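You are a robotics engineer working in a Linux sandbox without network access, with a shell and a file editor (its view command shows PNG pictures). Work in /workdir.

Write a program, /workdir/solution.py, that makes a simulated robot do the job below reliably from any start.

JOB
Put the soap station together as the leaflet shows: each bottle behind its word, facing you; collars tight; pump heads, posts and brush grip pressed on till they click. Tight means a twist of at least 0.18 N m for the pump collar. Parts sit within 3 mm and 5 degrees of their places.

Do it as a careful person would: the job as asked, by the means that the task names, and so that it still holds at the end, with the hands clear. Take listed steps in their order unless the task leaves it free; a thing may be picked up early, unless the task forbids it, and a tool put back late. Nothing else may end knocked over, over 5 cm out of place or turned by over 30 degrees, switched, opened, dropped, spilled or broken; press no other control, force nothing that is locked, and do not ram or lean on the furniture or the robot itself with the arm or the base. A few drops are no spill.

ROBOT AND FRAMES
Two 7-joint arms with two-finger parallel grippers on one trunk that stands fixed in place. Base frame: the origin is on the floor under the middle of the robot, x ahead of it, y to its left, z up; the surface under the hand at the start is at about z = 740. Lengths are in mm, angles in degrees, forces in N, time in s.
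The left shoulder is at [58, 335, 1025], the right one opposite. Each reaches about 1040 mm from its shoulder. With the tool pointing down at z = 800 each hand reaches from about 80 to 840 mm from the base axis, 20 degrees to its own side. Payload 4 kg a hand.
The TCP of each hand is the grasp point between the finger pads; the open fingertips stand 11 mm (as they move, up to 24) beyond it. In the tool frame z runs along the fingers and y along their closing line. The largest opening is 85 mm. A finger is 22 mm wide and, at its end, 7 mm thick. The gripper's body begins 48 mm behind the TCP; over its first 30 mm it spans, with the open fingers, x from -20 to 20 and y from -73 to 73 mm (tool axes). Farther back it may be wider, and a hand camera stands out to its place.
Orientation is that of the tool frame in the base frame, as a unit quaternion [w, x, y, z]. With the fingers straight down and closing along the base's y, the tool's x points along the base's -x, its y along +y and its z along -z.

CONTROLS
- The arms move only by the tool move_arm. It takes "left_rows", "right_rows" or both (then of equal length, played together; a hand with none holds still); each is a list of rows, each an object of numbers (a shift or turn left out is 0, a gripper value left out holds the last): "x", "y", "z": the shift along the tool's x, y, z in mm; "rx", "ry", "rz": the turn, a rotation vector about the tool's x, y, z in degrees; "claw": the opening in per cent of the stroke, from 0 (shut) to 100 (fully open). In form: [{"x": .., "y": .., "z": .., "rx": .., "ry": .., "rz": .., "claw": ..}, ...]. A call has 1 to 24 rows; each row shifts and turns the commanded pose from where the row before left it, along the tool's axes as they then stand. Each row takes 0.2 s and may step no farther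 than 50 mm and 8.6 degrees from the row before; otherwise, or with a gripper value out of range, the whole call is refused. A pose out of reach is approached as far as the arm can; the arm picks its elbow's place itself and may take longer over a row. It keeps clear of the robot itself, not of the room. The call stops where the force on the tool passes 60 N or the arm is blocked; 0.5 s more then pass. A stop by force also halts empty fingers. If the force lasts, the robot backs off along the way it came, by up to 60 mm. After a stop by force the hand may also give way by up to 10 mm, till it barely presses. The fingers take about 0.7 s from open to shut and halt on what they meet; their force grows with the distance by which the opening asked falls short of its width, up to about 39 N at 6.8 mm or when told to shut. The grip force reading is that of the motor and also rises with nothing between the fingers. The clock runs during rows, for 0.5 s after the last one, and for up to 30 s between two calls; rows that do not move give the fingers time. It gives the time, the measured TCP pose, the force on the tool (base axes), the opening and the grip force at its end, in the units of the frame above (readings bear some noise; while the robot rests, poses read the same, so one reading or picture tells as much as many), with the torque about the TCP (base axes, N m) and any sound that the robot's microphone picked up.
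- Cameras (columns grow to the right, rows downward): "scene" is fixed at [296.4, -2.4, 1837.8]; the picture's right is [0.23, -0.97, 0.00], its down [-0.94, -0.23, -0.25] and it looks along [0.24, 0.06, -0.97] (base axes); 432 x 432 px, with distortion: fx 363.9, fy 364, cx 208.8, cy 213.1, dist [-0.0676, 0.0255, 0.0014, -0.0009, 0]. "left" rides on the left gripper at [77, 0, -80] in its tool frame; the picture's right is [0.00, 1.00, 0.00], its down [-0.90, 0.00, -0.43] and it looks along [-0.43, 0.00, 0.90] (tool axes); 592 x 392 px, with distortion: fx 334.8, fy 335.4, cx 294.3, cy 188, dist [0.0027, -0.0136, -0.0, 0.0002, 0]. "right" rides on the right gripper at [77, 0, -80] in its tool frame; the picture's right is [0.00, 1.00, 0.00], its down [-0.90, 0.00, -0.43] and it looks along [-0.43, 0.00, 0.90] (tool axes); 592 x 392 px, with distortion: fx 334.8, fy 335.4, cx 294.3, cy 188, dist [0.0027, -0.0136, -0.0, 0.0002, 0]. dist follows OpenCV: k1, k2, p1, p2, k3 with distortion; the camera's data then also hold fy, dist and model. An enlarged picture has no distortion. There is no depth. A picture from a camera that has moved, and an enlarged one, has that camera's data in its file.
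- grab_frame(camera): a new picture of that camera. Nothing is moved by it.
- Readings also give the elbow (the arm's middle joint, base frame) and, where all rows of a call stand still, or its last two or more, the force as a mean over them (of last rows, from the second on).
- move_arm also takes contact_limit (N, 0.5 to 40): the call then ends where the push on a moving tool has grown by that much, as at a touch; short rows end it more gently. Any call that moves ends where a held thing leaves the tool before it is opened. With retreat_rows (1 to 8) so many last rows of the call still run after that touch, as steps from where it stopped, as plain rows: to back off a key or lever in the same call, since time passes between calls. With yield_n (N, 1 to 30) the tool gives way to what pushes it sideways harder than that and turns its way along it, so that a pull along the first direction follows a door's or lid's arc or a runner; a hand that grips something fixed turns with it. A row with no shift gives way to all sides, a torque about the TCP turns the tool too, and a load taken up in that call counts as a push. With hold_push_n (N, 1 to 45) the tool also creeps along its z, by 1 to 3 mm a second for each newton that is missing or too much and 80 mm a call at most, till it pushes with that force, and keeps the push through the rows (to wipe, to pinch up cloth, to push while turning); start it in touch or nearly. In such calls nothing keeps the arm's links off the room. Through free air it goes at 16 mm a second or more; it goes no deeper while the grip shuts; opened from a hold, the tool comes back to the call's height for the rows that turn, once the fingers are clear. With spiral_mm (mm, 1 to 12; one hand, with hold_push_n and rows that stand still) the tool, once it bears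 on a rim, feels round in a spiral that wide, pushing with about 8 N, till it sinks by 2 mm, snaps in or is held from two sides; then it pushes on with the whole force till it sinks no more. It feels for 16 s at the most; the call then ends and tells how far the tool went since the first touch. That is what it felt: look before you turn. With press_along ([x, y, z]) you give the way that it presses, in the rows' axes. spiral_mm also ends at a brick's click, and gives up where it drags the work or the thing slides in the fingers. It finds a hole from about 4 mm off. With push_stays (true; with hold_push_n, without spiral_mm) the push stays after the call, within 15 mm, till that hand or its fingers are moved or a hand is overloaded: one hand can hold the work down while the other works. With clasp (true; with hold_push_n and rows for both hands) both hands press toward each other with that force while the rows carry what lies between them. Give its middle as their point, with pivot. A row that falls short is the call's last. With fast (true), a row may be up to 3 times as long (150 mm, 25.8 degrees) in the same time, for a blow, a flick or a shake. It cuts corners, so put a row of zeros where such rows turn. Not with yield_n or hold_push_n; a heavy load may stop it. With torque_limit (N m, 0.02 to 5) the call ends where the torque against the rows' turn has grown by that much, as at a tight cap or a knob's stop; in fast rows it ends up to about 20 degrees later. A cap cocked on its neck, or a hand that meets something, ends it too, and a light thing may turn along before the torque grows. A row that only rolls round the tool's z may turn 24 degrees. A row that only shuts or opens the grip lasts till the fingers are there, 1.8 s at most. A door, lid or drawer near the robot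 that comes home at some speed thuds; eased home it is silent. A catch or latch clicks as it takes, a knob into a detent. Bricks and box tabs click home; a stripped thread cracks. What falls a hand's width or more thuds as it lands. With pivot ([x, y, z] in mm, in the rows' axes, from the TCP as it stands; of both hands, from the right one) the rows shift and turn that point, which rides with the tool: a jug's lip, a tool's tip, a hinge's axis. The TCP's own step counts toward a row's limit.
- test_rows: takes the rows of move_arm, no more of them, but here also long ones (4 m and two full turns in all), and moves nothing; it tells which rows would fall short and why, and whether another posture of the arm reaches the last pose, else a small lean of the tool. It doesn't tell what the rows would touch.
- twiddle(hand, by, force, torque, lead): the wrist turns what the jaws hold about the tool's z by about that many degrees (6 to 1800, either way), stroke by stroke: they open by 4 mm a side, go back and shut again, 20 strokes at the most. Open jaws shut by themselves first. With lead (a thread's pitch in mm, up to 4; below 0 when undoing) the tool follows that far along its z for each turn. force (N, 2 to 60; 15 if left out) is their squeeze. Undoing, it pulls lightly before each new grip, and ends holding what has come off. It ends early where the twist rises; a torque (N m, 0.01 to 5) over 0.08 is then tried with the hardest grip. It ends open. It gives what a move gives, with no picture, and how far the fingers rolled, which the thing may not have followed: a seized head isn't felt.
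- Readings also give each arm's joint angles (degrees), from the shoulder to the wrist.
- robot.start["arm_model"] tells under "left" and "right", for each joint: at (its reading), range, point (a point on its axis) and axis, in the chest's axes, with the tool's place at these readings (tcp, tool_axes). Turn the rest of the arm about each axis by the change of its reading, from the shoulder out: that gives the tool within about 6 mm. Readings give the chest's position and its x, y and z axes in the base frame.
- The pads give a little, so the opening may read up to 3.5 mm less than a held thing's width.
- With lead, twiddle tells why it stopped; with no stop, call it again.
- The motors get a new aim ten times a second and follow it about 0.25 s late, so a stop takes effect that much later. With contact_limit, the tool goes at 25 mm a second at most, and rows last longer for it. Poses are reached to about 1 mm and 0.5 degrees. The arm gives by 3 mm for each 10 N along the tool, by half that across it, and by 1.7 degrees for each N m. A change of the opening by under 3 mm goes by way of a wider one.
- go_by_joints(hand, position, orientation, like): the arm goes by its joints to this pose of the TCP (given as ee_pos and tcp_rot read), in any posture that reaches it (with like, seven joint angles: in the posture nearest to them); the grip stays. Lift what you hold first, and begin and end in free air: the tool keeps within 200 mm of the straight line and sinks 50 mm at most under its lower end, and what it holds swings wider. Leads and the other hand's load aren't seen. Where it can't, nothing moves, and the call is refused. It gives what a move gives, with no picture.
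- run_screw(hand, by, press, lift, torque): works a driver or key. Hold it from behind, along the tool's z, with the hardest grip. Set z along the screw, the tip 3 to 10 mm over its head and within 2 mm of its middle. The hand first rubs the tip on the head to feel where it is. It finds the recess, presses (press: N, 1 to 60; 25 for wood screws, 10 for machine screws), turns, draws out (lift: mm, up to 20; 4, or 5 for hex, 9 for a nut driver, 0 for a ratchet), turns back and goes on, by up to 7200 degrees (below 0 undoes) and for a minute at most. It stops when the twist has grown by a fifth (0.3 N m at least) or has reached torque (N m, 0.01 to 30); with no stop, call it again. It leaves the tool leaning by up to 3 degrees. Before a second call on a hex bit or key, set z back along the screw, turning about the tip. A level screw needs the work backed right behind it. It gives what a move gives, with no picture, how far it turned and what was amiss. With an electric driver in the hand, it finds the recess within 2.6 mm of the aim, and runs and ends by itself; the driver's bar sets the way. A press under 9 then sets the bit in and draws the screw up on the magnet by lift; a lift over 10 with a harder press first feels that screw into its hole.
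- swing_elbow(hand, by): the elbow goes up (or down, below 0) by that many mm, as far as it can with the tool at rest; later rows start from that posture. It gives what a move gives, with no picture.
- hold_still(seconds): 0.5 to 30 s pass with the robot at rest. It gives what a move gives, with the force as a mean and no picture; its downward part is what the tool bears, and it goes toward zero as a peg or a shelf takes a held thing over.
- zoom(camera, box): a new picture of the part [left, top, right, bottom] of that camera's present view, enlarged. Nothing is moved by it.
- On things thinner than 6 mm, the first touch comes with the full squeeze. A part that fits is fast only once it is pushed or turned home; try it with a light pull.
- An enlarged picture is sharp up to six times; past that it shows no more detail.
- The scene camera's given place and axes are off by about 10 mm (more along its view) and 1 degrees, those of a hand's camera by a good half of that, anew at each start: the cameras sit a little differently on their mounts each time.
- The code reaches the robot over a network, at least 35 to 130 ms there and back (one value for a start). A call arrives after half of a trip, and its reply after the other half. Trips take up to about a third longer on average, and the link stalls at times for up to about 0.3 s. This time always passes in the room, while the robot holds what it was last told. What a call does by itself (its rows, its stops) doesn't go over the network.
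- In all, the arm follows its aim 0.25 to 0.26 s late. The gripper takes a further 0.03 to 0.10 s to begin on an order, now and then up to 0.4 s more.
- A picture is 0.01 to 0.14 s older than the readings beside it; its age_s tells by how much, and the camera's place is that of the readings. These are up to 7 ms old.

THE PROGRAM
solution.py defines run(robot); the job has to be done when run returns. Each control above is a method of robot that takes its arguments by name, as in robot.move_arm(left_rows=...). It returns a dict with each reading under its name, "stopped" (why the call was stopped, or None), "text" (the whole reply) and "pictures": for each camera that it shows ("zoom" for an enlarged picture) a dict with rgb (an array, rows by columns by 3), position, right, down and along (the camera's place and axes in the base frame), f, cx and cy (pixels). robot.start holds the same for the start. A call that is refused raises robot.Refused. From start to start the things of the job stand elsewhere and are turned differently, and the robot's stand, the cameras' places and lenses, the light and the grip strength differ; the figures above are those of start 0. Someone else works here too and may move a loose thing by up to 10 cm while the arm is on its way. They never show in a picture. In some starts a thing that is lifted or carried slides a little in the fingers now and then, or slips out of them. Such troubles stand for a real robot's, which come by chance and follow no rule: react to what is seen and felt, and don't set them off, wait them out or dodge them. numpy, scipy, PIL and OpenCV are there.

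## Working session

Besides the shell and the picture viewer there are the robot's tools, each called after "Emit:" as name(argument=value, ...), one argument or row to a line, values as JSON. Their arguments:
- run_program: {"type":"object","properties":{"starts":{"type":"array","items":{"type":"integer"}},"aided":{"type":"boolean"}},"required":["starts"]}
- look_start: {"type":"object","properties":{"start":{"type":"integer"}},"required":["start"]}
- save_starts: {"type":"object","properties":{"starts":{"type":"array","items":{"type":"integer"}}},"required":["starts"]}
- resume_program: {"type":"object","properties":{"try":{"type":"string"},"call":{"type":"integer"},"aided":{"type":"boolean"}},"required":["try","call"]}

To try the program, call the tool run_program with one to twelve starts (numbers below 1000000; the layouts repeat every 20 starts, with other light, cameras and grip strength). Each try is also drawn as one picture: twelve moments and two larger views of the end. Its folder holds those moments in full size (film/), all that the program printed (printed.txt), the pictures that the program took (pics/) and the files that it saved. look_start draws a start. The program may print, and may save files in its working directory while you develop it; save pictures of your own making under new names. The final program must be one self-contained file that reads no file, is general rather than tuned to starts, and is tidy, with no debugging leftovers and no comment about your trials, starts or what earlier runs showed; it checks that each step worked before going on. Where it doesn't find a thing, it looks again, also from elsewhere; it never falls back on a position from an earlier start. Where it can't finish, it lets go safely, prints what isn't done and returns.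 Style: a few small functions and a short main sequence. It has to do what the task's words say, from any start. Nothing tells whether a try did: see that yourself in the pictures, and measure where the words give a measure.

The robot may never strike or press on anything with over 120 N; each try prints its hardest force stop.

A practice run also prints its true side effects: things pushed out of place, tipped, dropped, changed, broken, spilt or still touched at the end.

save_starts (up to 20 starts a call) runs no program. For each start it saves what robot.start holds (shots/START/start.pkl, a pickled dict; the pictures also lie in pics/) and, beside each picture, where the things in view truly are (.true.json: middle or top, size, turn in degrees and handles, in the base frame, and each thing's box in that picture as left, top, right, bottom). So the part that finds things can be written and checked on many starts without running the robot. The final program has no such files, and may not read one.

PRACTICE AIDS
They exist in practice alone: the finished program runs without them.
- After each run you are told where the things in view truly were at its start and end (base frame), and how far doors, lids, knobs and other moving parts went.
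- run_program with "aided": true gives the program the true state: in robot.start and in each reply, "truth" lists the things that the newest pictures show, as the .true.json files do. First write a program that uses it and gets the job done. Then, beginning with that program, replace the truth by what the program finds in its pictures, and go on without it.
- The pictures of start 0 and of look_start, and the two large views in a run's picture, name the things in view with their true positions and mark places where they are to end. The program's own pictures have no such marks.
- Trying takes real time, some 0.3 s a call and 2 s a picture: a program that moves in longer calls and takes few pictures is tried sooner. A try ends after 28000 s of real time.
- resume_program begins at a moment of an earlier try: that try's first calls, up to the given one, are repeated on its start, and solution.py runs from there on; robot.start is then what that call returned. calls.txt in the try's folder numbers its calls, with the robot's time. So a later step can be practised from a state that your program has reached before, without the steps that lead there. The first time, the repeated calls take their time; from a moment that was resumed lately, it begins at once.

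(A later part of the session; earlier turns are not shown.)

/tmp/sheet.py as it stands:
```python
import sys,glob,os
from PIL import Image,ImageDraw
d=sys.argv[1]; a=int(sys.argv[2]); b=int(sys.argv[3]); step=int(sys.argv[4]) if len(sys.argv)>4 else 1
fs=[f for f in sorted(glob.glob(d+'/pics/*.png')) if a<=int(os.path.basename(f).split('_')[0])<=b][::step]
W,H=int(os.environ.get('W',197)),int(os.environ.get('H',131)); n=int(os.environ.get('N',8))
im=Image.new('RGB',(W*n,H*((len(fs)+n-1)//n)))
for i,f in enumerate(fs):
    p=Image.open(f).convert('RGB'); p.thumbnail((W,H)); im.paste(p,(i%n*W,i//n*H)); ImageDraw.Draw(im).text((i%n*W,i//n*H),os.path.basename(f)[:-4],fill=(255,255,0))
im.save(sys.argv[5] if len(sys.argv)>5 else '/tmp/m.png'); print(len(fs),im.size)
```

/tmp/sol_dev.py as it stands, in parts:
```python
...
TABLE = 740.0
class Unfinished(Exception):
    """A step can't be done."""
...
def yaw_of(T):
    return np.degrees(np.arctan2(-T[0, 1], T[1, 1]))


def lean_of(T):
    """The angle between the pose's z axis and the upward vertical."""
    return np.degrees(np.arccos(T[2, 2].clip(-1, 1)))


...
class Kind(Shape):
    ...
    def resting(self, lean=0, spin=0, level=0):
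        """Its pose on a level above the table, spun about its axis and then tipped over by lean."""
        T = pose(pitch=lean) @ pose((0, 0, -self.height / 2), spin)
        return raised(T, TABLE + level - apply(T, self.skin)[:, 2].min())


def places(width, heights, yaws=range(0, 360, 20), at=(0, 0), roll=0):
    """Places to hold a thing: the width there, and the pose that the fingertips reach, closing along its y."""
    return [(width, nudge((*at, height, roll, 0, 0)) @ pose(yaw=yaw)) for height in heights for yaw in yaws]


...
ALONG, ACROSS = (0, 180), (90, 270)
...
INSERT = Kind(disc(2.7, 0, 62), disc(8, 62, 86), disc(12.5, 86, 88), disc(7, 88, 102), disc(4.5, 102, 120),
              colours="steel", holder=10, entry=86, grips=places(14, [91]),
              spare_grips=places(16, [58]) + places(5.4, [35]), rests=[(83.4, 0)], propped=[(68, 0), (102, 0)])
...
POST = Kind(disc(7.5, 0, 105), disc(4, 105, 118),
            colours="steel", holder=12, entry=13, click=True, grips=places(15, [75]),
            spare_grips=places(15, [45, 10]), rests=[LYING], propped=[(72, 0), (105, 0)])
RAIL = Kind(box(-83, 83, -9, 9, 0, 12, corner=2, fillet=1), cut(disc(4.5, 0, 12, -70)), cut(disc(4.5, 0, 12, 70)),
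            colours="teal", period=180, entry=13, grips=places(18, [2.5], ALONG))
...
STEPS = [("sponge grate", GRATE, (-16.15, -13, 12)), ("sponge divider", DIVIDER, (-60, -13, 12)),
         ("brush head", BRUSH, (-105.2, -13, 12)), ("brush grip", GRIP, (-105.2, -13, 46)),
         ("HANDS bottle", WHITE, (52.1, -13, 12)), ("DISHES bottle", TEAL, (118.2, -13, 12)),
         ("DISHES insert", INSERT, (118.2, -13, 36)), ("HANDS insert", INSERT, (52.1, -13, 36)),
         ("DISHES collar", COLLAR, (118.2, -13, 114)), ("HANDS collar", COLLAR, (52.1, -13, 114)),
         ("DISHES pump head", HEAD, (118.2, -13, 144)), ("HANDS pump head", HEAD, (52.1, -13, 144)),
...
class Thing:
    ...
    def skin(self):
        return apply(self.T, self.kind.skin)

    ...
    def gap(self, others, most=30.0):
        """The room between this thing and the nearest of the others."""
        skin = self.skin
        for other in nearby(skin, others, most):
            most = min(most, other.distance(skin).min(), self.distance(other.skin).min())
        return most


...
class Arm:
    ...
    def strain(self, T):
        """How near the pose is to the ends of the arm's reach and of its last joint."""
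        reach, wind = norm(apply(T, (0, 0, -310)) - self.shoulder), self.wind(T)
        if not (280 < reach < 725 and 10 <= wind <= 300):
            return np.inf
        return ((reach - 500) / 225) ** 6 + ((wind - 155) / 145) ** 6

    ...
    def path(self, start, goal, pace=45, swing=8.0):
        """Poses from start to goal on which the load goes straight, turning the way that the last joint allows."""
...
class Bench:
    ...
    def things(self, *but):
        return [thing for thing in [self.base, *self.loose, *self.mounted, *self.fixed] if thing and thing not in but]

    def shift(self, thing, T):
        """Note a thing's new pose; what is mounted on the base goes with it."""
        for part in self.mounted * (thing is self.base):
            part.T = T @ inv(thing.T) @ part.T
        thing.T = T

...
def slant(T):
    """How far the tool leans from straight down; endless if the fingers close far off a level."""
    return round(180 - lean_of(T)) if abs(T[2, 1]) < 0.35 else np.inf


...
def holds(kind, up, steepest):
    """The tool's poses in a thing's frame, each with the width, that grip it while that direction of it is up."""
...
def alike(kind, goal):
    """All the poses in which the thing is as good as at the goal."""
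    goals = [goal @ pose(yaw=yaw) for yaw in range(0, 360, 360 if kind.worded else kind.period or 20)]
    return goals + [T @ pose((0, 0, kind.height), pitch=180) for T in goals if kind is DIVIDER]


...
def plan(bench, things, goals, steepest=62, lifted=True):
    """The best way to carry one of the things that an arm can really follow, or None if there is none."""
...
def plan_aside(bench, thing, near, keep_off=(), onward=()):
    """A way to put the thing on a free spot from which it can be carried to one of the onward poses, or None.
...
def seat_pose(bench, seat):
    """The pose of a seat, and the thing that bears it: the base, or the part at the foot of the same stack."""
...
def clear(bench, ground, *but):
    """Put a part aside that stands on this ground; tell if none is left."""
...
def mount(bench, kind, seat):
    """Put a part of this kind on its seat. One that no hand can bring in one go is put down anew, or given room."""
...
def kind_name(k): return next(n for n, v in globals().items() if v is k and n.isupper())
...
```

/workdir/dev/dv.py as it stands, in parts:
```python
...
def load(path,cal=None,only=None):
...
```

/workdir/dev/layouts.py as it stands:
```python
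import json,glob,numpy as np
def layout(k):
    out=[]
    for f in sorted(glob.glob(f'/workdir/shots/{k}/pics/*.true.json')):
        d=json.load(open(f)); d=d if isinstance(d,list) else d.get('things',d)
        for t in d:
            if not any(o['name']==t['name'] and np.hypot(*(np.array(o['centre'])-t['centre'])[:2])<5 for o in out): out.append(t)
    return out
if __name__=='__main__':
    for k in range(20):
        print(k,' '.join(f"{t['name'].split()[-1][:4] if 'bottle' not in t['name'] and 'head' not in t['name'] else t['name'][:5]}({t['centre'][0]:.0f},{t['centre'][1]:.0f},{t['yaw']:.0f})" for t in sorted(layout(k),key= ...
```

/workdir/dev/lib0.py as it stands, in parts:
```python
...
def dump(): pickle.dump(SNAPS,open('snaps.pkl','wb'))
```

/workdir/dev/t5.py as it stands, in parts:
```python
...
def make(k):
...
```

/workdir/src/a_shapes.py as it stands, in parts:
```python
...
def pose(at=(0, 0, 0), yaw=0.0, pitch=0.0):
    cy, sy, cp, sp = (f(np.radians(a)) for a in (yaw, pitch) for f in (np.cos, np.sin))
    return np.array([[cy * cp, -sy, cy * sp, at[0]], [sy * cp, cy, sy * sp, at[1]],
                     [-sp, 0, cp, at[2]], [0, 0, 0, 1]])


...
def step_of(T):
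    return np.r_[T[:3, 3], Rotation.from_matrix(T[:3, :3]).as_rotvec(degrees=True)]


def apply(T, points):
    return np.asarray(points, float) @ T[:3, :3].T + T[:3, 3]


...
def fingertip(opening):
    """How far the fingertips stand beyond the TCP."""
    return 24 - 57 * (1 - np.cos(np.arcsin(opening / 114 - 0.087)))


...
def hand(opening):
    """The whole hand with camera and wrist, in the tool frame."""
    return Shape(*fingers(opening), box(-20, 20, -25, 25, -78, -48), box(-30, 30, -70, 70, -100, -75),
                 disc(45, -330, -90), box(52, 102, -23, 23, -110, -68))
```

```bash
cd /workdir; sed -n 168,192p src/a_shapes.py; cat > dev/t25.py <<'E'
import sys; sys.path.insert(0,'/workdir/dev')
from t5 import *
b=make(12)
for name,kind,seat in STEPS[:13]:
    t=next(t for t in b.loose if t.kind is kind); t.T=seat_pose(b,seat)[0]; b.loose.remove(t); b.mounted.append(t)
t=next(t for t in b.loose if t.kind is POST)
t.T=pose((623,-162,0),73)@POST.resting(90,0)
print('leaflet',step_of(b.fixed[-1].T),'post',step_of(t.T),'tip',apply(t.T,(0,0,118)))
up=tuple(t.T[2,:3].round(3))
def nm(k):
    try: return kind_name(k)
    except: return '?'
for hold,w in holds(POST,up,62):
    T=t.T@hold
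    g={nm(o.kind):round(float(Thing(hand(w+16),T).gap([o])),1) for o in b.things(t)}
    g2=Thing(hand(w+6),T).gap(b.things(t))
    print(apply(hold,(0,0,fingertip(w)-6)).round(), slant(T), round(T[2,1],2), [round(a.strain(T),1) for a in b.arms], {k:v for k,v in g.items() if v<6}, round(float(g2),1))
goal=seat_pose(b,STEPS[13][2])[0]
print(plan(b,[t],alike(POST,goal)), plan_aside(b,t,pose((430,goal[1,3]/2,0)),onward=alike(POST,goal)))
E
python dev/t25.py
```

```text
        return spots


def fingertip(opening):
    """How far the fingertips stand beyond the TCP."""
    return 24 - 57 * (1 - np.cos(np.arcsin(opening / 114 - 0.087)))


def fingers(opening):
    """Both fingers with their links, as solids in the tool frame."""
    tip, half = fingertip(opening), opening / 2
    parts = [(11, half, half + 8, tip - 38, tip), (11, half + 5, half + 15, tip - 38, tip - 12),
             (13, half + 3, half + 21, tip - 46, tip - 36), (14, half + 3, half + 32, tip - 60, tip - 44),
             (19, 18 + half / 4, 42 + half * 0.75, tip - 70, tip - 58),
             (19, 18 + half / 4, 53 + half / 2, -75, tip - 70)]
    return [box(-x, x, *sorted((side * y0, side * y1)), z0, z1) for x, y0, y1, z0, z1 in parts for side in (1, -1)]


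@functools.lru_cache(None)
def hand(opening):
    """The whole hand with camera and wrist, in the tool frame."""
    return Shape(*fingers(opening), box(-20, 20, -25, 25, -78, -48), box(-30, 30, -70, 70, -100, -75),
                 disc(45, -330, -90), box(52, 102, -23, 23, -110, -68))
leaflet [704.  -6. 740.   0.  25.   0.] post [ 605.75 -218.42  747.41  -56.6    76.49   56.6 ] tip [ 640.25 -105.58  747.41]
[-7.  0. 98.] 60 0.0 [inf, inf] {'BASE': -15.3, 'TEAL': -6.5} -12.5
[-7.  0. 98.] 45 0.0 [inf, inf] {'BASE': -7.5, 'TEAL': -6.6} -7.8
[-5.  0. 96.] 30 0.0 [inf, inf] {'BASE': -7.4, 'TEAL': -6.0} -6.0
[-3.  0. 93.] 15 0.0 [inf, inf] {'BASE': -7.0, 'TEAL': -2.2} -2.4
[-1.  0. 88.] 0 0.0 [inf, inf] {'BASE': -7.3, 'TEAL': 2.0} -2.4
[-3.  0. 89.] 15 0.0 [np.float64(0.7), inf] {'BASE': -6.5} -1.7
[-5.  0. 89.] 30 0.0 [np.float64(0.4), inf] {'BASE': -5.9} -1.1
[-7.  0. 88.] 45 0.0 [np.float64(0.3), inf] {'BASE': -5.4, 'LEAFLET': 4.8} -2.9
[-7.  0. 86.] 60 0.0 [np.float64(0.4), inf] {'BASE': -12.1, 'LEAFLET': -7.4} -9.8
[-3.  0. 93.] 25 0.34 [inf, inf] {'BASE': -3.5} 0.9
[-0.  0. 88.] 20 0.34 [inf, inf] {'BASE': -3.2, 'LEAFLET': 1.2} 1.2
[-3.  0. 89.] 25 0.34 [inf, inf] {'BASE': -1.6, 'LEAFLET': -5.2} -5.2
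[-3.  0. 89.] 25 0.34 [np.float64(0.7), np.float64(0.0)] {'BASE': -11.5, 'WHITE': -17.2, 'INSERT': -2.5, 'COLLAR': 5.3, 'HEAD': 3.7} -17.2
[-0.  0. 88.] 20 0.34 [np.float64(0.8), np.float64(0.0)] {'BASE': -12.1, 'WHITE': -19.2, 'TEAL': -8.3, 'INSERT': 0.0, 'COLLAR': 0.4, 'HEAD': -6.1} -19.2
[-3.  0. 93.] 25 0.34 [np.float64(1.0), np.float64(0.0)] {'BASE': -11.5, 'WHITE': -17.5, 'TEAL': -23.7, 'INSERT': 1.6} -23.7
[-7.  0. 86.] 60 0.0 [np.float64(1.1), inf] {'BASE': -12.1, 'LEAFLET': -7.4} -9.8
[-7.  0. 88.] 45 0.0 [np.float64(1.0), inf] {'BASE': -5.4, 'LEAFLET': 4.8} -2.9
[-5.  0. 89.] 30 0.0 [np.float64(1.1), np.float64(0.8)] {'BASE': -5.9} -1.1
[-3.  0. 89.] 15 0.0 [np.float64(1.5), np.float64(0.1)] {'BASE': -6.5} -1.7
[-1.  0. 88.] 0 0.0 [inf, np.float64(0.0)] {'BASE': -7.3, 'TEAL': 2.0} -2.4
[-3.  0. 93.] 15 0.0 [inf, np.float64(0.0)] {'BASE': -7.0, 'TEAL': -2.2} -2.4
[-5.  0. 96.] 30 0.0 [inf, np.float64(0.0)] {'BASE': -7.4, 'TEAL': -6.0} -6.0
[-7.  0. 98.] 45 0.0 [inf, np.float64(0.0)] {'BASE': -7.5, 'TEAL': -6.6} -7.8
[-7.  0. 98.] 60 0.0 [inf, np.float64(0.0)] {'BASE': -15.3, 'TEAL': -6.5} -12.5
[-3.  0. 89.] 25 -0.34 [inf, inf] {'BASE': -1.6, 'LEAFLET': -5.2} -5.2
[-0.  0. 88.] 20 -0.34 [inf, np.float64(0.5)] {'BASE': -3.2, 'LEAFLET': 1.2} 1.2
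[-3.  0. 93.] 25 -0.34 [inf, np.float64(0.1)] {'BASE': -3.5} 0.9
[-3.  0. 93.] 25 -0.34 [np.float64(0.3), inf] {'BASE': -11.5, 'WHITE': -17.5, 'TEAL': -23.7, 'INSERT': 1.6} -23.7
[-0.  0. 88.] 20 -0.34 [np.float64(0.1), inf] {'BASE': -12.1, 'WHITE': -19.2, 'TEAL': -8.3, 'INSERT': 0.0, 'COLLAR': 0.4, 'HEAD': -6.1} -19.2
[-3.  0. 89.] 25 -0.34 [np.float64(0.0), inf] {'BASE': -11.5, 'WHITE': -17.2, 'TEAL': 3.8, 'INSERT': -2.5, 'COLLAR': 5.3, 'HEAD': 3.7} -17.2
[-7.  0. 68.] 60 0.0 [inf, inf] {'BASE': -15.3, 'TEAL': 2.8, 'BOARD': 1.8} -15.6
[-7.  0. 68.] 45 0.0 [inf, inf] {'BASE': -13.7, 'TEAL': -5.0, 'BOARD': 5.6} -9.2
[-5.  0. 66.] 30 0.0 [inf, inf] {'BASE': -12.7, 'TEAL': -6.6} -9.2
[-3.  0. 63.] 15 0.0 [inf, inf] {'BASE': -13.3, 'TEAL': -6.6} -8.4
[-1.  0. 58.] 0 0.0 [inf, inf] {'BASE': -14.0, 'TEAL': -4.8} -9.1
[-3.  0. 59.] 15 0.0 [np.float64(0.9), inf] {'BASE': -13.3, 'TEAL': 2.3} -8.5
[-5.  0. 59.] 30 0.0 [np.float64(0.5), inf] {'BASE': -11.6} -7.9
[-7.  0. 58.] 45 0.0 [np.float64(0.4), inf] {'BASE': -11.2} -7.4
[-7.  0. 56.] 60 0.0 [np.float64(0.4), inf] {'BASE': -12.1, 'LEAFLET': 0.5} -12.5
[-3.  0. 63.] 25 0.34 [inf, inf] {'BASE': -9.8} -5.8
[-0.  0. 58.] 20 0.34 [inf, inf] {'BASE': -9.4} -5.6
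[-3.  0. 59.] 25 0.34 [inf, inf] {'BASE': -6.5, 'LEAFLET': 2.8} -4.0
[-3.  0. 59.] 25 0.34 [np.float64(0.8), np.float64(0.0)] {'BASE': -14.9, 'WHITE': -17.8, 'TEAL': -9.2, 'INSERT': 2.3, 'COLLAR': 0.1, 'HEAD': -6.7} -17.8
[-0.  0. 58.] 20 0.34 [np.float64(0.9), np.float64(0.0)] {'BASE': -15.9, 'WHITE': -11.8, 'TEAL': -21.7} -21.7
[-3.  0. 63.] 25 0.34 [np.float64(1.3), np.float64(0.0)] {'BASE': -16.4, 'TEAL': -23.4} -23.4
[-7.  0. 56.] 60 0.0 [np.float64(1.2), inf] {'BASE': -12.1, 'LEAFLET': 0.5} -12.5
[-7.  0. 58.] 45 0.0 [np.float64(1.1), inf] {'BASE': -11.2} -7.4
[-5.  0. 59.] 30 0.0 [np.float64(1.3), np.float64(0.4)] {'BASE': -11.6} -7.9
[-3.  0. 59.] 15 0.0 [np.float64(1.7), np.float64(0.1)] {'BASE': -13.3, 'TEAL': 2.3} -8.5
[-1.  0. 58.] 0 0.0 [inf, np.float64(0.0)] {'BASE': -14.0, 'TEAL': -4.8} -9.1
[-3.  0. 63.] 15 0.0 [inf, np.float64(0.0)] {'BASE': -13.3, 'TEAL': -6.6} -8.4
[-5.  0. 66.] 30 0.0 [inf, np.float64(0.0)] {'BASE': -12.7, 'TEAL': -6.6} -9.2
[-7.  0. 68.] 45 0.0 [inf, np.float64(0.0)] {'BASE': -13.7, 'TEAL': -5.0} -9.2
[-7.  0. 68.] 60 0.0 [inf, np.float64(0.0)] {'BASE': -15.3, 'TEAL': 2.8} -15.6
[-3.  0. 59.] 25 -0.34 [inf, inf] {'BASE': -6.5, 'LEAFLET': 2.8} -4.0
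[-0.  0. 58.] 20 -0.34 [inf, np.float64(0.3)] {'BASE': -9.4} -5.6
[-3.  0. 63.] 25 -0.34 [inf, np.float64(0.1)] {'BASE': -9.8} -5.8
[-3.  0. 63.] 25 -0.34 [np.float64(0.5), inf] {'BASE': -16.4, 'TEAL': -23.4} -23.4
[-0.  0. 58.] 20 -0.34 [np.float64(0.1), inf] {'BASE': -15.9, 'WHITE': -11.8, 'TEAL': -21.7} -21.7
[-3.  0. 59.] 25 -0.34 [np.float64(0.0), inf] {'BASE': -14.9, 'WHITE': -17.8, 'TEAL': -9.2, 'INSERT': 2.3, 'COLLAR': 0.1, 'HEAD': -6.7} -17.8
[-7.  0. 33.] 60 0.0 [inf, inf] {'BASE': -11.2, 'BOARD': -7.7} -11.6
[-7.  0. 33.] 45 0.0 [inf, inf] {'BASE': -11.2, 'BOARD': -3.6} -11.7
[-5.  0. 31.] 30 0.0 [inf, inf] {'BASE': -12.6, 'TEAL': 4.4} -12.4
[-3.  0. 28.] 15 0.0 [inf, inf] {'BASE': -14.3, 'TEAL': -2.1} -12.7
[-1.  0. 23.] 0 0.0 [inf, inf] {'BASE': -14.9, 'TEAL': -5.1} -12.1
[-3.  0. 24.] 15 0.0 [inf, inf] {'BASE': -14.5, 'TEAL': -2.5} -12.8
[-5.  0. 24.] 30 0.0 [np.float64(0.6), inf] {'BASE': -15.3, 'TEAL': 0.2} -12.5
[-7.  0. 23.] 45 0.0 [np.float64(0.4), inf] {'BASE': -14.9, 'TEAL': 4.6} -12.7
[-7.  0. 21.] 60 0.0 [np.float64(0.4), inf] {'BASE': -15.3} -13.5
[-3.  0. 28.] 25 0.34 [inf, inf] {'BASE': -9.8} -8.2
[-0.  0. 23.] 20 0.34 [inf, inf] {'BASE': -10.4} -9.7
[-3.  0. 24.] 25 0.34 [inf, inf] {'BASE': -10.9} -9.7
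[-3.  0. 24.] 25 0.34 [np.float64(0.9), np.float64(0.0)] {'BASE': -16.4, 'WHITE': -7.5, 'TEAL': -22.3, 'HEAD': 0.5} -22.3
[-0.  0. 23.] 20 0.34 [np.float64(1.1), np.float64(0.0)] {'BASE': -16.4, 'TEAL': -21.9} -21.9
[-3.  0. 28.] 25 0.34 [np.float64(1.7), np.float64(0.0)] {'BASE': -14.0, 'TEAL': -21.8} -21.8
[-7.  0. 21.] 60 0.0 [np.float64(1.3), inf] {'BASE': -15.3} -13.5
[-7.  0. 23.] 45 0.0 [np.float64(1.3), np.float64(0.9)] {'BASE': -14.9, 'TEAL': 4.6} -12.7
[-5.  0. 24.] 30 0.0 [np.float64(1.5), np.float64(0.2)] {'BASE': -15.3, 'TEAL': 0.2} -12.5
[-3.  0. 24.] 15 0.0 [inf, np.float64(0.0)] {'BASE': -14.5, 'TEAL': -2.5} -12.8
[-1.  0. 23.] 0 0.0 [inf, np.float64(0.0)] {'BASE': -14.9, 'TEAL': -5.1} -12.1
[-3.  0. 28.] 15 0.0 [inf, np.float64(0.0)] {'BASE': -14.3, 'TEAL': -2.1} -12.7
[-5.  0. 31.] 30 0.0 [inf, np.float64(0.0)] {'BASE': -12.6, 'TEAL': 4.4} -12.4
[-7.  0. 33.] 45 0.0 [inf, np.float64(0.0)] {'BASE': -11.2} -11.7
[-7.  0. 33.] 60 0.0 [inf, np.float64(0.0)] {'BASE': -11.2} -11.6
[-3.  0. 24.] 25 -0.34 [inf, np.float64(0.6)] {'BASE': -10.9} -9.7
[-0.  0. 23.] 20 -0.34 [inf, np.float64(0.2)] {'BASE': -10.4} -9.7
[-3.  0. 28.] 25 -0.34 [inf, np.float64(0.0)] {'BASE': -9.8} -8.2
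[-3.  0. 28.] 25 -0.34 [np.float64(0.8), inf] {'BASE': -14.0, 'TEAL': -21.8} -21.8
[-0.  0. 23.] 20 -0.34 [np.float64(0.2), inf] {'BASE': -16.4, 'TEAL': -21.9} -21.9
[-3.  0. 24.] 25 -0.34 [np.float64(0.0), inf] {'BASE': -16.4, 'WHITE': -7.5, 'TEAL': -22.3, 'HEAD': 0.5} -22.3
None None
```

```bash
cd /workdir; W=150 H=99 N=12 python /tmp/sheet.py runs/034_start555 60 800 1 /tmp/m1.png; (timeout 500 python dev/t13.py 101 60 > /tmp/p1.txt 2>&1 &) ; timeout 500 python dev/t13.py 102 60 > /tmp/p2.txt 2>&1; sleep 5; cat /tmp/p1.txt /tmp/p2.txt | wc -l; grep -h -E "FAIL|LOOP" /tmp/p1.txt /tmp/p2.txt
```

```text
103 (1800, 891)
120
8 left post lean (90, 0) at [649.  99.] yaw -92 gap 1 5s FAIL
5 left post lean (90, 0) at [694.  19.] yaw 70 gap 3 2s FAIL
17 sponge divider lean (90, 0) at [547.   1.] yaw 10 gap 10 4s FAIL
8 DISHES insert lean (83.4, 0) at [630. 348.] yaw 169 gap 3 3s FAIL
15 cloth rail lean (0, 0) at [ 367. -139.] yaw -97 gap 10 1s FAIL
18 sponge divider lean (90, 0) at [587.   8.] yaw -170 gap 12 2s FAIL
11 HANDS collar lean (90, 0) at [425.  -5.] yaw 154 gap 1 33s FAIL
17 right post lean (90, 0) at [ 709. -203.] yaw -95 gap 4 4s FAIL
0 HANDS insert lean (83.4, 0) at [742. 229.] yaw 65 gap 4 1s FAIL
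2 HANDS insert lean (83.4, 0) at [577. 225.] yaw -35 gap 18 2s FAIL
```

View /tmp/m1.png

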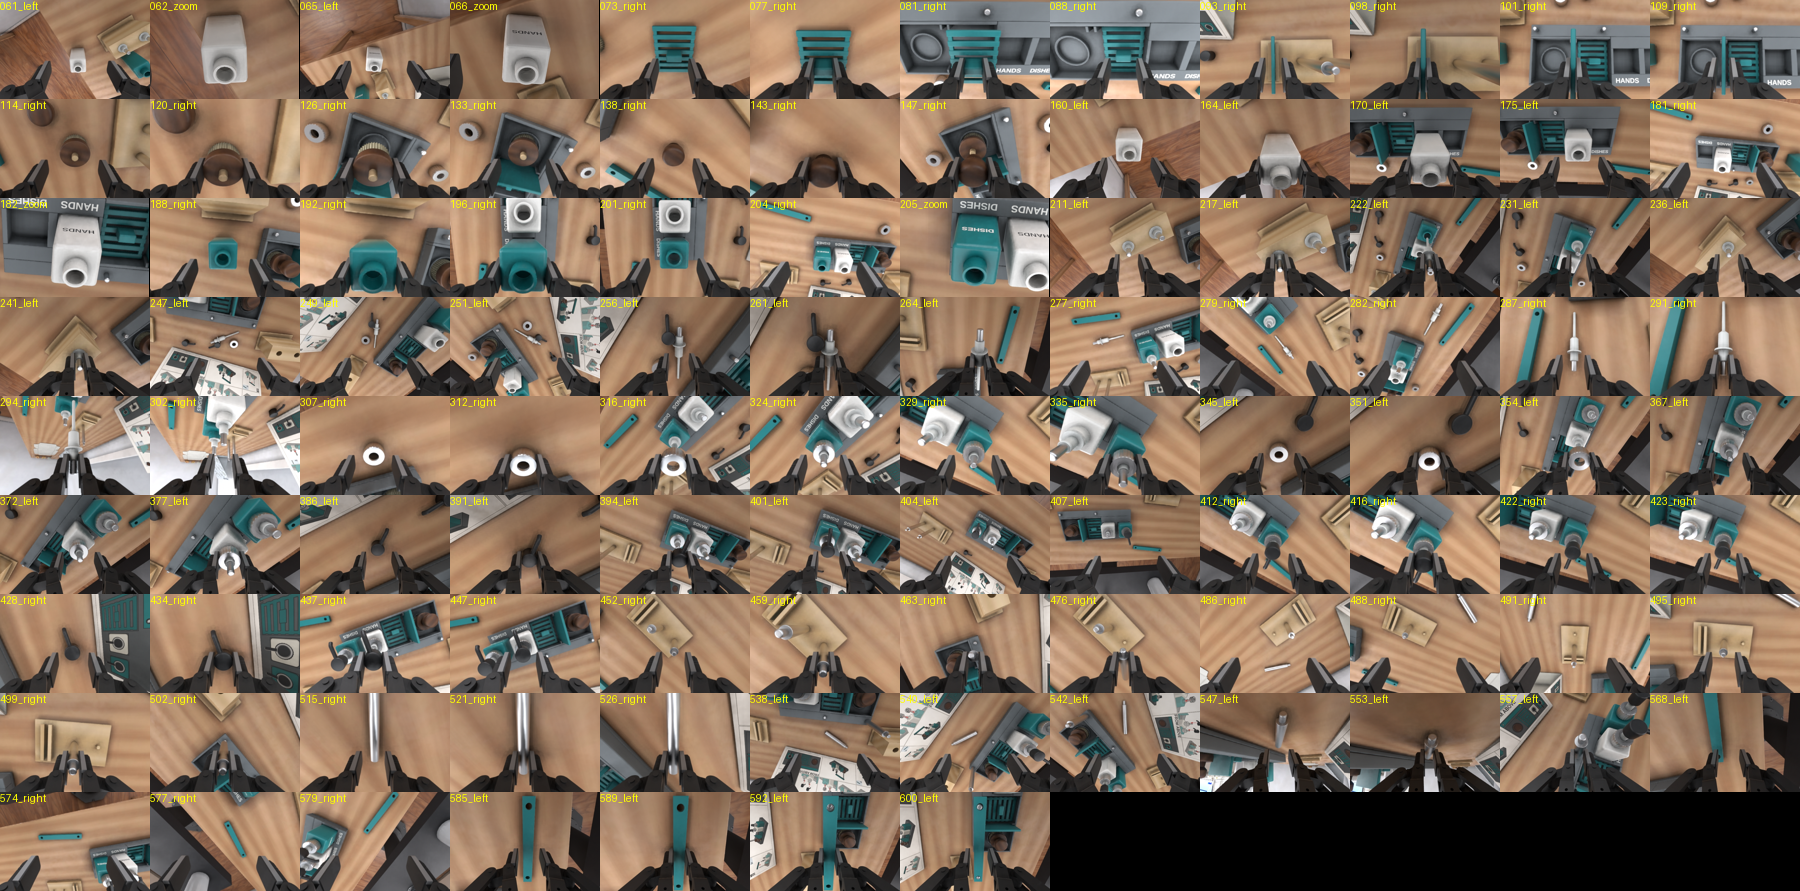

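```bash
cd /workdir; python - <<'E'
from PIL import Image,ImageDraw
fs=['runs/034_start555/pics/%d_right.png'%n for n in (459,463,476)]+['runs/033_start511/pics/%d_right.png'%n for n in (564,569,599)]
im=Image.new('RGB',(6*300,680))
for i,f in enumerate(fs):
    p=Image.open(f).convert('RGB').crop((220,52,370,392)).resize((300,680),Image.BICUBIC); im.paste(p,(i*300,0)); ImageDraw.Draw(im).text((i*300,0),f[5:-4],fill=(255,255,0))
im.save('/tmp/m1.png')
E
sed -n 415,440p runs/034_start555/calls.txt | tr '\n' ';'; cat src/c_see.py | sed -n 1,400p | grep -n "^def \|^class "; cat dev/slides.py | head -40
```

```text
415 838.3 s move_arm;416 843.7 s move_arm;417 845.3 s move_arm;418 845.4 s grab_frame;419 846.8 s move_arm;420 847.9 s move_arm;421 849.0 s move_arm;422 852.3 s move_arm;423 853.9 s move_arm;424 854.9 s move_arm;425 857.0 s move_arm;426 860.5 s move_arm;427 862.7 s move_arm;428 866.9 s move_arm;429 868.9 s move_arm;430 869.1 s grab_frame;431 870.9 s move_arm;432 871.9 s move_arm;433 873.0 s move_arm;434 874.8 s move_arm;435 879.6 s move_arm;436 880.7 s move_arm;437 882.1 s move_arm;438 883.4 s move_arm;439 887.4 s move_arm;440 887.6 s grab_frame;16:def camera_pose(picture):
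22:class View:
102:def unhidden(points, eye, things):
116:def visible_edges(thing, view, others):
127:def robust_solve(misses, x, scale):
137:def fit(thing, views, others=(), reach=8, freedom=FLAT, frame=None, calibrate=False):
import sys,re,glob,numpy as np
# per carry: truth offsets of the in-hand fits
for run in sorted(glob.glob('/workdir/runs/'+sys.argv[1])):
    L=[l for l in open(run+'/log.txt') if 'FIT hand' in l or ' slide ' in l]
    print('==',run[-12:]); i=0
    for k,l in enumerate(L):
        if ' slide ' in l:
            f=lambda s:re.sub(r' +',' ',s.split('|')[1].strip()).replace('true yaw','ty').replace('[ ','[') if '|' in s else '-'
            y=lambda s:re.search(r'yaw (\S+)',s).group(1)
            print(l.split()[0],L[k-3].split()[3],L[k-3].split()[4],f(L[k-3]),y(L[k-3]),'| still',f(L[k-2]),y(L[k-2]),'|',re.sub(r' +',' ',l.split('slide')[1].strip()))
```

View /tmp/m1.png

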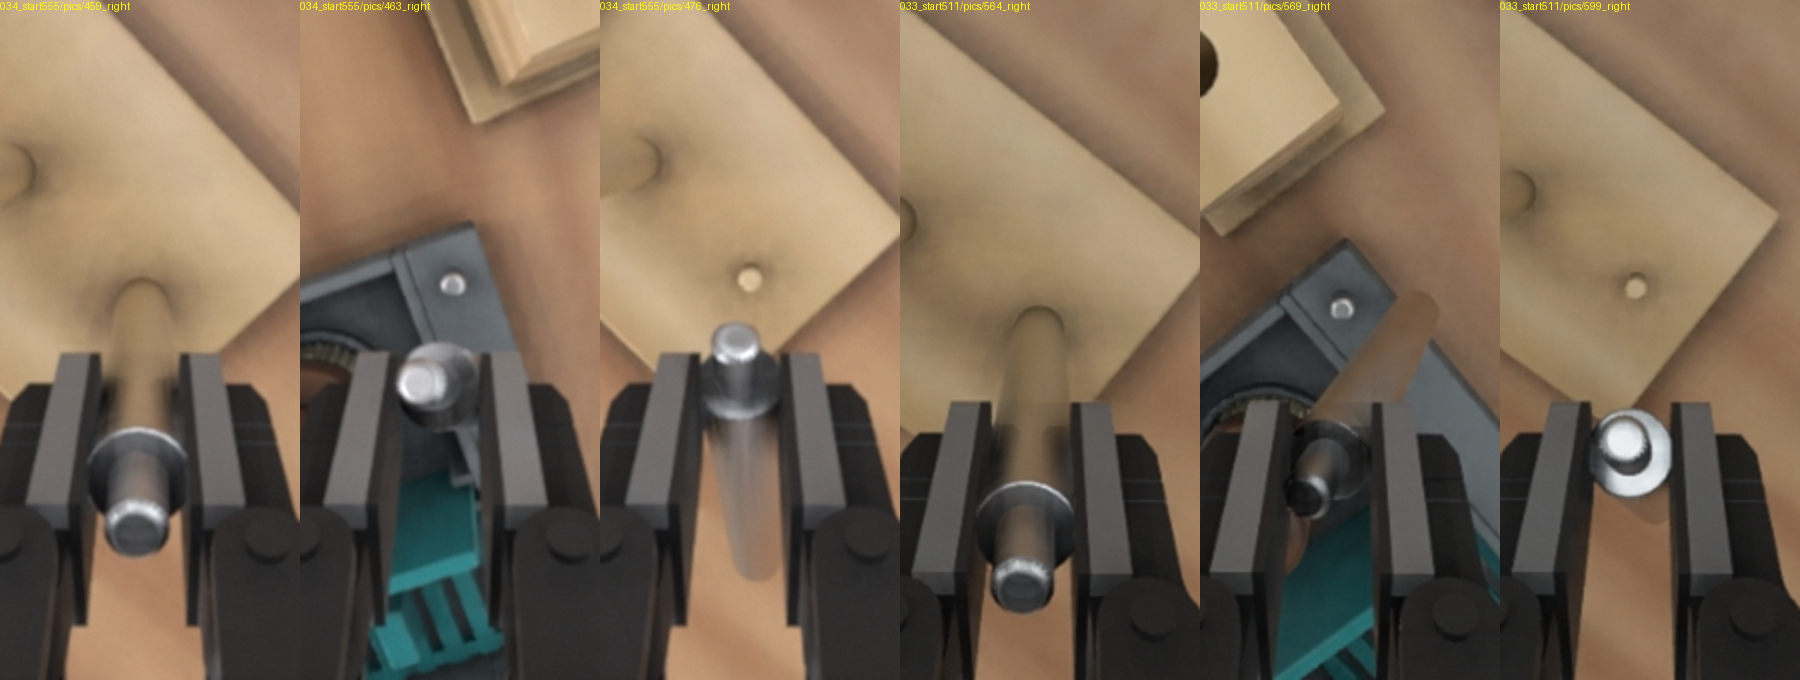

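```bash
cd /workdir; cat > dev/t26.py <<'E'
# collect (gen seed n) or replay (run [idx..]) fallen-part cases the planner cannot solve
import sys; sys.path.insert(0,'/workdir/dev')
from t5 import *
out=[]
def lg(*a):
    if a[0]=='PLAN': out.append(f"{a[1][:2]}{a[2][0]}{a[5]:.0f},{a[6]:.0f}>{a[-1]:.0f}/{a[3]:.1f}")
sol_dev.log=lg
def setup(k,i):
    b=make(k)
    for name,kind,seat in STEPS[:i]:
        t=next(t for t in b.loose if t.kind is kind); t.T=seat_pose(b,seat)[0]; b.loose.remove(t); b.mounted.append(t)
    t=next(t for t in b.loose if t.kind is STEPS[i][1])
    b.loose=[o for o in b.loose if o is t or o.kind is not t.kind]
    return b,t
def fake_aside(b,c):
    if not c: raise Unfinished()
    t=c.thing; t.T=c.goal
    if 5<lean_of(t.T)<35: t.T=pose((*t.T[:2,3],TABLE),yaw_of(t.T))
def fake_shift(b,t,goal,lift,within):
    c=plan(b,[t],[goal],lifted=False)
    if not c: raise Unfinished()
    b.shift(t,goal); return True
sol_dev.put_aside=fake_aside; sol_dev.put_on=lambda *a:None; sol_dev.shift_to=fake_shift; sol_dev.find_again=lambda *a:None
def solve(b,t,i):
    out.clear()
    try:
        for m in range(8):
            if sol_dev.mount(b,*STEPS[i][1:]): return True
        out.append('LOOP')
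    except Unfinished as e: out.append('FAIL')
    return False
def near(b,t): return {kind_name(o.kind):round(float(t.gap([o]))) for o in b.things(t) if t.gap([o])<25}
if __name__=='__main__':
  if sys.argv[1]=='gen':
    rng=np.random.default_rng(int(sys.argv[2])); bad=[]
    for n in range(int(sys.argv[3])):
        k=rng.choice([0,1,2,5,6,7,8,10,11,12,14,15,17,18]); i=rng.integers(15); b,t=setup(k,i); kind=t.kind
        R=[r for r in kind.rests if r not in((90,90),(90,-70)) and r[0]!=29 and (r!=(0,0) or len(kind.rests)==1 or rng.random()<.5)]; lean=R[rng.integers(len(R))]; a=t.T[:2,3]; g=seat_pose(b,STEPS[i][2])[0][:2,3]
        while True:
            p=a+(g-a)*rng.random()+rng.normal(0,50,2); t.T=pose((*p,0),rng.uniform(0,360))@kind.resting(*lean)
            if 0<t.gap(b.things(t))<20 and p[0]<b.fixed[-1].T[0,3]: break
        T=t.T.copy(); nr=near(b,t)
        if not solve(b,t,i): bad.append((k,i,T)); print(n,k,STEPS[i][0],lean,nr,*out,flush=True); pickle.dump(bad,open(f'/tmp/bad{sys.argv[2]}.pk','wb'))
  else:
    bad=[c for f in sorted(glob.glob('/tmp/bad*.pk')) for c in pickle.load(open(f,'rb'))]; ok=0
    for n,(k,i,T) in list(enumerate(bad))[int(sys.argv[2])::int(sys.argv[3])]:
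        b,t=setup(k,i); t.T=T; nr=near(b,t); t0=time.time(); rel=(inv(b.base.T)@T@[0,0,t.kind.height/2,1])[:2].round(); r=solve(b,t,i); ok+=r
        print(n,k,STEPS[i][0],round(lean_of(T)),rel,nr,f'{time.time()-t0:.0f}s',*out,flush=True)
E
(timeout 570 python dev/t26.py gen 1 110 > /tmp/p1.txt 2>&1 &) ; timeout 570 python dev/t26.py gen 2 110 > /tmp/p2.txt 2>&1; sleep 3; cat /tmp/p1.txt /tmp/p2.txt
```

```text
0 8 HANDS insert (83.4, 0) {'HEAD': 21, 'HOLDER': 13} HEl0,0>0/0.6 FAIL
6 0 DISHES collar (90, 0) {'HOLDER': 0} FAIL
12 17 right post (90, 0) {'BASE': 16} FAIL
16 12 right post (90, 0) {'BOARD': 7} FAIL
17 5 sponge divider (90, 0) {'BASE': 1, 'GRATE': 11} COl0,0>0/0.2 FAIL
18 1 HANDS pump head (180, 0) {'BASE': 3, 'GRATE': 14, 'DIVIDER': 10} FAIL
21 1 sponge divider (90, 0) {'BASE': 1, 'HEAD': 5, 'GRATE': 11} HEl30,30>0/1.9 FAIL
27 6 HANDS pump head (180, 0) {'BASE': 6} FAIL
28 8 DISHES insert (83.4, 0) {'HEAD': 10, 'HOLDER': 3} HEl0,0>0/0.6 FAIL
40 8 HANDS insert (83.4, 0) {'HOLDER': 4} HEl0,0>0/0.6 FAIL
44 6 left post (90, 0) {'BASE': 15} FAIL
47 8 HANDS pump head (90, 15) {'BASE': 15, 'GRATE': 22} FAIL
50 15 DISHES pump head (180, 0) {'BASE': 3} FAIL
0 15 brush grip (90, 0) {'BASE': 8} FAIL
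11 12 cloth rail (0, 0) {'BASE': 7} FAIL
18 14 brush grip (90, 0) {'BASE': 5, 'COLLAR': 2, 'GRATE': 12} COr15,15>0/0.7 FAIL
21 12 left post (90, 0) {'BASE': 0} FAIL
23 5 sponge divider (90, 0) {'BASE': 3, 'GRIP': 6} RAr15,15>0/0.4 GRr0,0>0/0.1 FAIL
24 17 DISHES pump head (90, 165) {'BASE': 12, 'GRATE': 19} FAIL
36 15 DISHES insert (83.4, 0) {'HOLDER': 16} COl0,0>0/0.6 FAIL
44 7 HANDS insert (83.4, 0) {'BASE': 5, 'HOLDER': 9} FAIL
50 8 right post (90, 0) {'BASE': 23, 'BOARD': 3} FAIL
52 10 cloth rail (0, 0) {'BASE': 8} FAIL
55 14 DISHES collar (90, 0) {'BASE': 12, 'GRATE': 19} FAIL
61 17 HANDS pump head (90, 15) {'BASE': 9, 'GRATE': 18, 'DIVIDER': 20} FAIL
64 10 right post (90, 0) {'BASE': 20, 'LEAFLET': 10} FAIL
```

```bash
cd /workdir; cat > /tmp/e1.py <<'E'
import sys; sys.path.insert(0,'/workdir/dev')
from t26 import *
bad=[c for f in sorted(glob.glob('/tmp/bad*.pk')) for c in pickle.load(open(f,'rb'))]
def starts(b,t,spare):
    up=tuple(t.T[2,:3].round(3)); n=0
    for hold,w in holds(t.kind,up,62):
        T=t.T@hold
        if min(a.strain(T) for a in b.arms)<np.inf:
            h=Thing(hand(w+spare),T)
            n+= h.skin[:,2].min()>TABLE+1 and h.gap(b.things(t))>1.5
    return int(n)
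R={}
for n,(k,i,T) in enumerate(bad):
    b,t=setup(k,i); t.T=T; R[n]=[STEPS[i][0],round(lean_of(T)),(inv(b.base.T)@T@[0,0,t.kind.height/2,1])[:2].round(),near(b,t),starts(b,t,16),starts(b,t,7)]
POST.spare_grips=POST.spare_grips+places(15,[88,-8])+places(8,[105])
INSERT.spare_grips=INSERT.spare_grips+places(9,[106])+places(5.4,[15,-4])
RAIL.grips=RAIL.grips+[p for x in (-70,-35,35,70) for p in places(18,[2.5],ALONG,(x,0))]
holds.cache_clear()
for n,(k,i,T) in enumerate(bad):
    b,t=setup(k,i); t.T=T; print(n,k,*R[n],'|',starts(b,t,16),starts(b,t,7))
E
time python /tmp/e1.py
```

```text
0 8 HANDS insert 83 [-244.  -53.] {'HEAD': 21, 'HOLDER': 13} 0 4 | 7 14
1 0 DISHES collar 90 [-284.  113.] {'HOLDER': 0} 0 0 | 0 0
2 17 right post 90 [ 96. 102.] {'BASE': 16} 1 1 | 2 3
3 12 right post 90 [215. -39.] {'BOARD': 7} 0 0 | 11 11
4 5 sponge divider 90 [-33. -99.] {'BASE': 1, 'GRATE': 11} 0 0 | 0 0
5 1 HANDS pump head 180 [-97. -81.] {'BASE': 3, 'GRATE': 14, 'DIVIDER': 10} 0 0 | 0 0
6 1 sponge divider 90 [  -7. -102.] {'BASE': 1, 'HEAD': 5, 'GRATE': 11} 0 0 | 0 0
7 6 HANDS pump head 180 [19. 84.] {'BASE': 6} 1 1 | 1 1
8 8 DISHES insert 83 [-280.  -57.] {'HEAD': 10, 'HOLDER': 3} 0 0 | 1 3
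9 8 HANDS insert 83 [-273.  -66.] {'HOLDER': 4} 0 0 | 14 14
10 6 left post 90 [177.  62.] {'BASE': 15} 0 1 | 6 7
11 8 HANDS pump head 90 [-24. -92.] {'BASE': 15, 'GRATE': 22} 0 0 | 0 0
12 15 DISHES pump head 180 [129.  80.] {'BASE': 3} 0 0 | 0 0
13 15 brush grip 90 [181.  20.] {'BASE': 8} 0 0 | 0 0
14 12 cloth rail 0 [-108.   90.] {'BASE': 7} 0 0 | 1 2
15 14 brush grip 90 [  5. -91.] {'BASE': 5, 'COLLAR': 2, 'GRATE': 12} 0 0 | 0 0
16 12 left post 90 [-88.  84.] {'BASE': 0} 0 0 | 4 8
17 5 sponge divider 90 [155. -99.] {'BASE': 3, 'GRIP': 6} 0 0 | 0 0
18 17 DISHES pump head 90 [  0. -89.] {'BASE': 12, 'GRATE': 19} 0 2 | 0 2
19 15 DISHES insert 83 [-200.  179.] {'HOLDER': 16} 0 4 | 21 29
20 7 HANDS insert 83 [-194.  -78.] {'BASE': 5, 'HOLDER': 9} 0 0 | 0 0
21 8 right post 90 [234. -40.] {'BASE': 23, 'BOARD': 3} 0 0 | 1 1
22 10 cloth rail 0 [  74. -101.] {'BASE': 8} 0 0 | 15 16
23 14 DISHES collar 90 [-37. -94.] {'BASE': 12, 'GRATE': 19} 0 0 | 0 0
24 17 HANDS pump head 90 [-15. -97.] {'BASE': 9, 'GRATE': 18, 'DIVIDER': 20} 0 1 | 0 1
25 10 right post 90 [83. 96.] {'BASE': 20, 'LEAFLET': 10} 0 8 | 0 12
real	0m13.703s
user	0m13.813s
sys	0m0.076s
```

```bash
cd /workdir; cat dev/sub.py build.sh final.sh; cat dev/xdrop.py; grep -n "bench.shift\|\.load\.T = \|\.mounted" src/*.py | cut -c1-150
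```

```text
def sub(f,a,b):
    f='/workdir/src/'+f; s=open(f).read(); assert s.count(a)==1,(f,a,s.count(a)); open(f,'w').write(s.replace(a,b))
def tail(f,marker,new):
    f='/workdir/src/'+f; s=open(f).read(); open(f,'w').write(s[:s.index(marker)]+new)
def func(f,name,new,indent=''):
    """replace def/class `name` by new"""
    import re
    f='/workdir/src/'+f; s=open(f).read()
    m=re.search(r'^'+indent+r'(def|class) '+name+r'\b.*?(?=^\n*'+(indent+r'(def |@)|^\n*' if indent else '')+r'[^\s]|\Z)',s[:] ,re.S|re.M)
    i=m.start(); body=s[i:].split('\n'); n=1
    while n<len(body) and (not body[n].strip() or body[n].startswith(indent+' ')): n+=1
    while not body[n-1].strip(): n-=1
    open(f,'w').write(s[:i]+new.strip('\n')+'\n'+'\n'.join(body[n:]))
#!/bin/bash
cd /workdir; cat src/[a-z]_*.py > solution.py; python -m pyflakes solution.py 2>/dev/null; python -c "import ast;ast.parse(open('solution.py').read())"; wc -l solution.py
#!/bin/bash
# the program without the development log
cd /workdir; cat src/[a-y]_*.py | grep -vE '^\s*log(_\w+)?\(' > solution.py; wc -l solution.py


# drop test: open the fingers somewhere on a carry; go on with the independent steps after a failure
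_rng = np.random.default_rng(int(time.time() * 1000) % 100000)
_DROP = {'p': {GRATE: .3, DIVIDER: .5, BRUSH: .4, GRIP: .5, WHITE: .25, TEAL: .25, INSERT: .5, COLLAR: .5, HEAD: .6, POST: .5, RAIL: .5}, 'seen': set()}
_travel = Bench.travel
def _drop_travel(self, arm, goal, opening=None):
    t = arm.load
    if t and t.kind in _DROP['p'] and t not in _DROP['seen']:
        _DROP['seen'].add(t)
        if _rng.random() < _DROP['p'][t.kind]:
            up, *W = self.route(arm, goal); f = _rng.uniform(0.05, 1.0)
            arm.move(up, 30)
            n = max(2, int(len(W) * f)); rows = rows_through([arm.aim, *W[:n]])
            rows[max(0, n - 2)]['claw'] = min(100, (t.kind.width + 25) / 0.85)
            arm.play(rows); arm.note(arm.robot.hold_still(seconds=1.5))
            log('DROPPED', kind_name(t.kind), t.T[:3, 3], float(f))
            arm.load = None
            raise Lost(t)
    _travel(self, arm, goal, opening)
Bench.travel = _drop_travel
def assemble(bench, todo):
    survey(bench); face_base(bench); bad = []
    for name, kind, seat in list(todo):
        if seat[:2] in bad or kind is RAIL and any(b[1] == 52 for b in bad): continue
        log("STEP", name)
        try:
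            persist(bench, mount, kind, seat)
            if kind is HEAD: persist(bench, point_spout, bench.mounted[-1])
            if kind is COLLAR: persist(bench, tighten, bench.mounted[-1])
        except Unfinished as e:
            log('FAILED', name, e); print('FAILED', name, e); bad.append(seat[:2]); bench.missing.clear()
            for t in bench.loose:
                if t.kind is kind and t in _DROP['seen']: bench.loose.remove(t); bench.fixed += [t] * int(t.skin[:, 2].min() < TABLE + 13); break
    todo.clear()
src/e_arm.py:60:            self.load.T = self.T @ self.held
src/e_arm.py:159:                self.load.T = self.T @ self.held
src/f_bench.py:17:        self.base, self.loose, self.mounted, self.fixed, self.spots = None, [], [], [], []
src/f_bench.py:21:        return [thing for thing in [self.base, *self.loose, *self.mounted, *self.fixed] if thing and thing not in but]
src/f_bench.py:25:        for part in self.mounted * (thing is self.base):
src/f_bench.py:236:    parts = [part for part in bench.loose + bench.mounted * (thing is not bench.base) if part is not thing]
src/f_bench.py:248:    kind, others = thing.kind, bench.things(thing, *bench.mounted * (thing is bench.base))
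src/f_bench.py:270:            bench.shift(thing, T)
src/h_job.py:13:        bench.shift(thing, seen.T)
src/h_job.py:127:    for part in bench.mounted:
src/h_job.py:185:            bench.missing.add(bench.base if lost.thing in bench.mounted else lost.thing)
src/h_job.py:252:        bench.mounted.append(carry.thing)
src/h_job.py:301:            persist(bench, tighten, bench.mounted[-1])
src/h_job.py:303:            persist(bench, point_spout, bench.mounted[-1])
```

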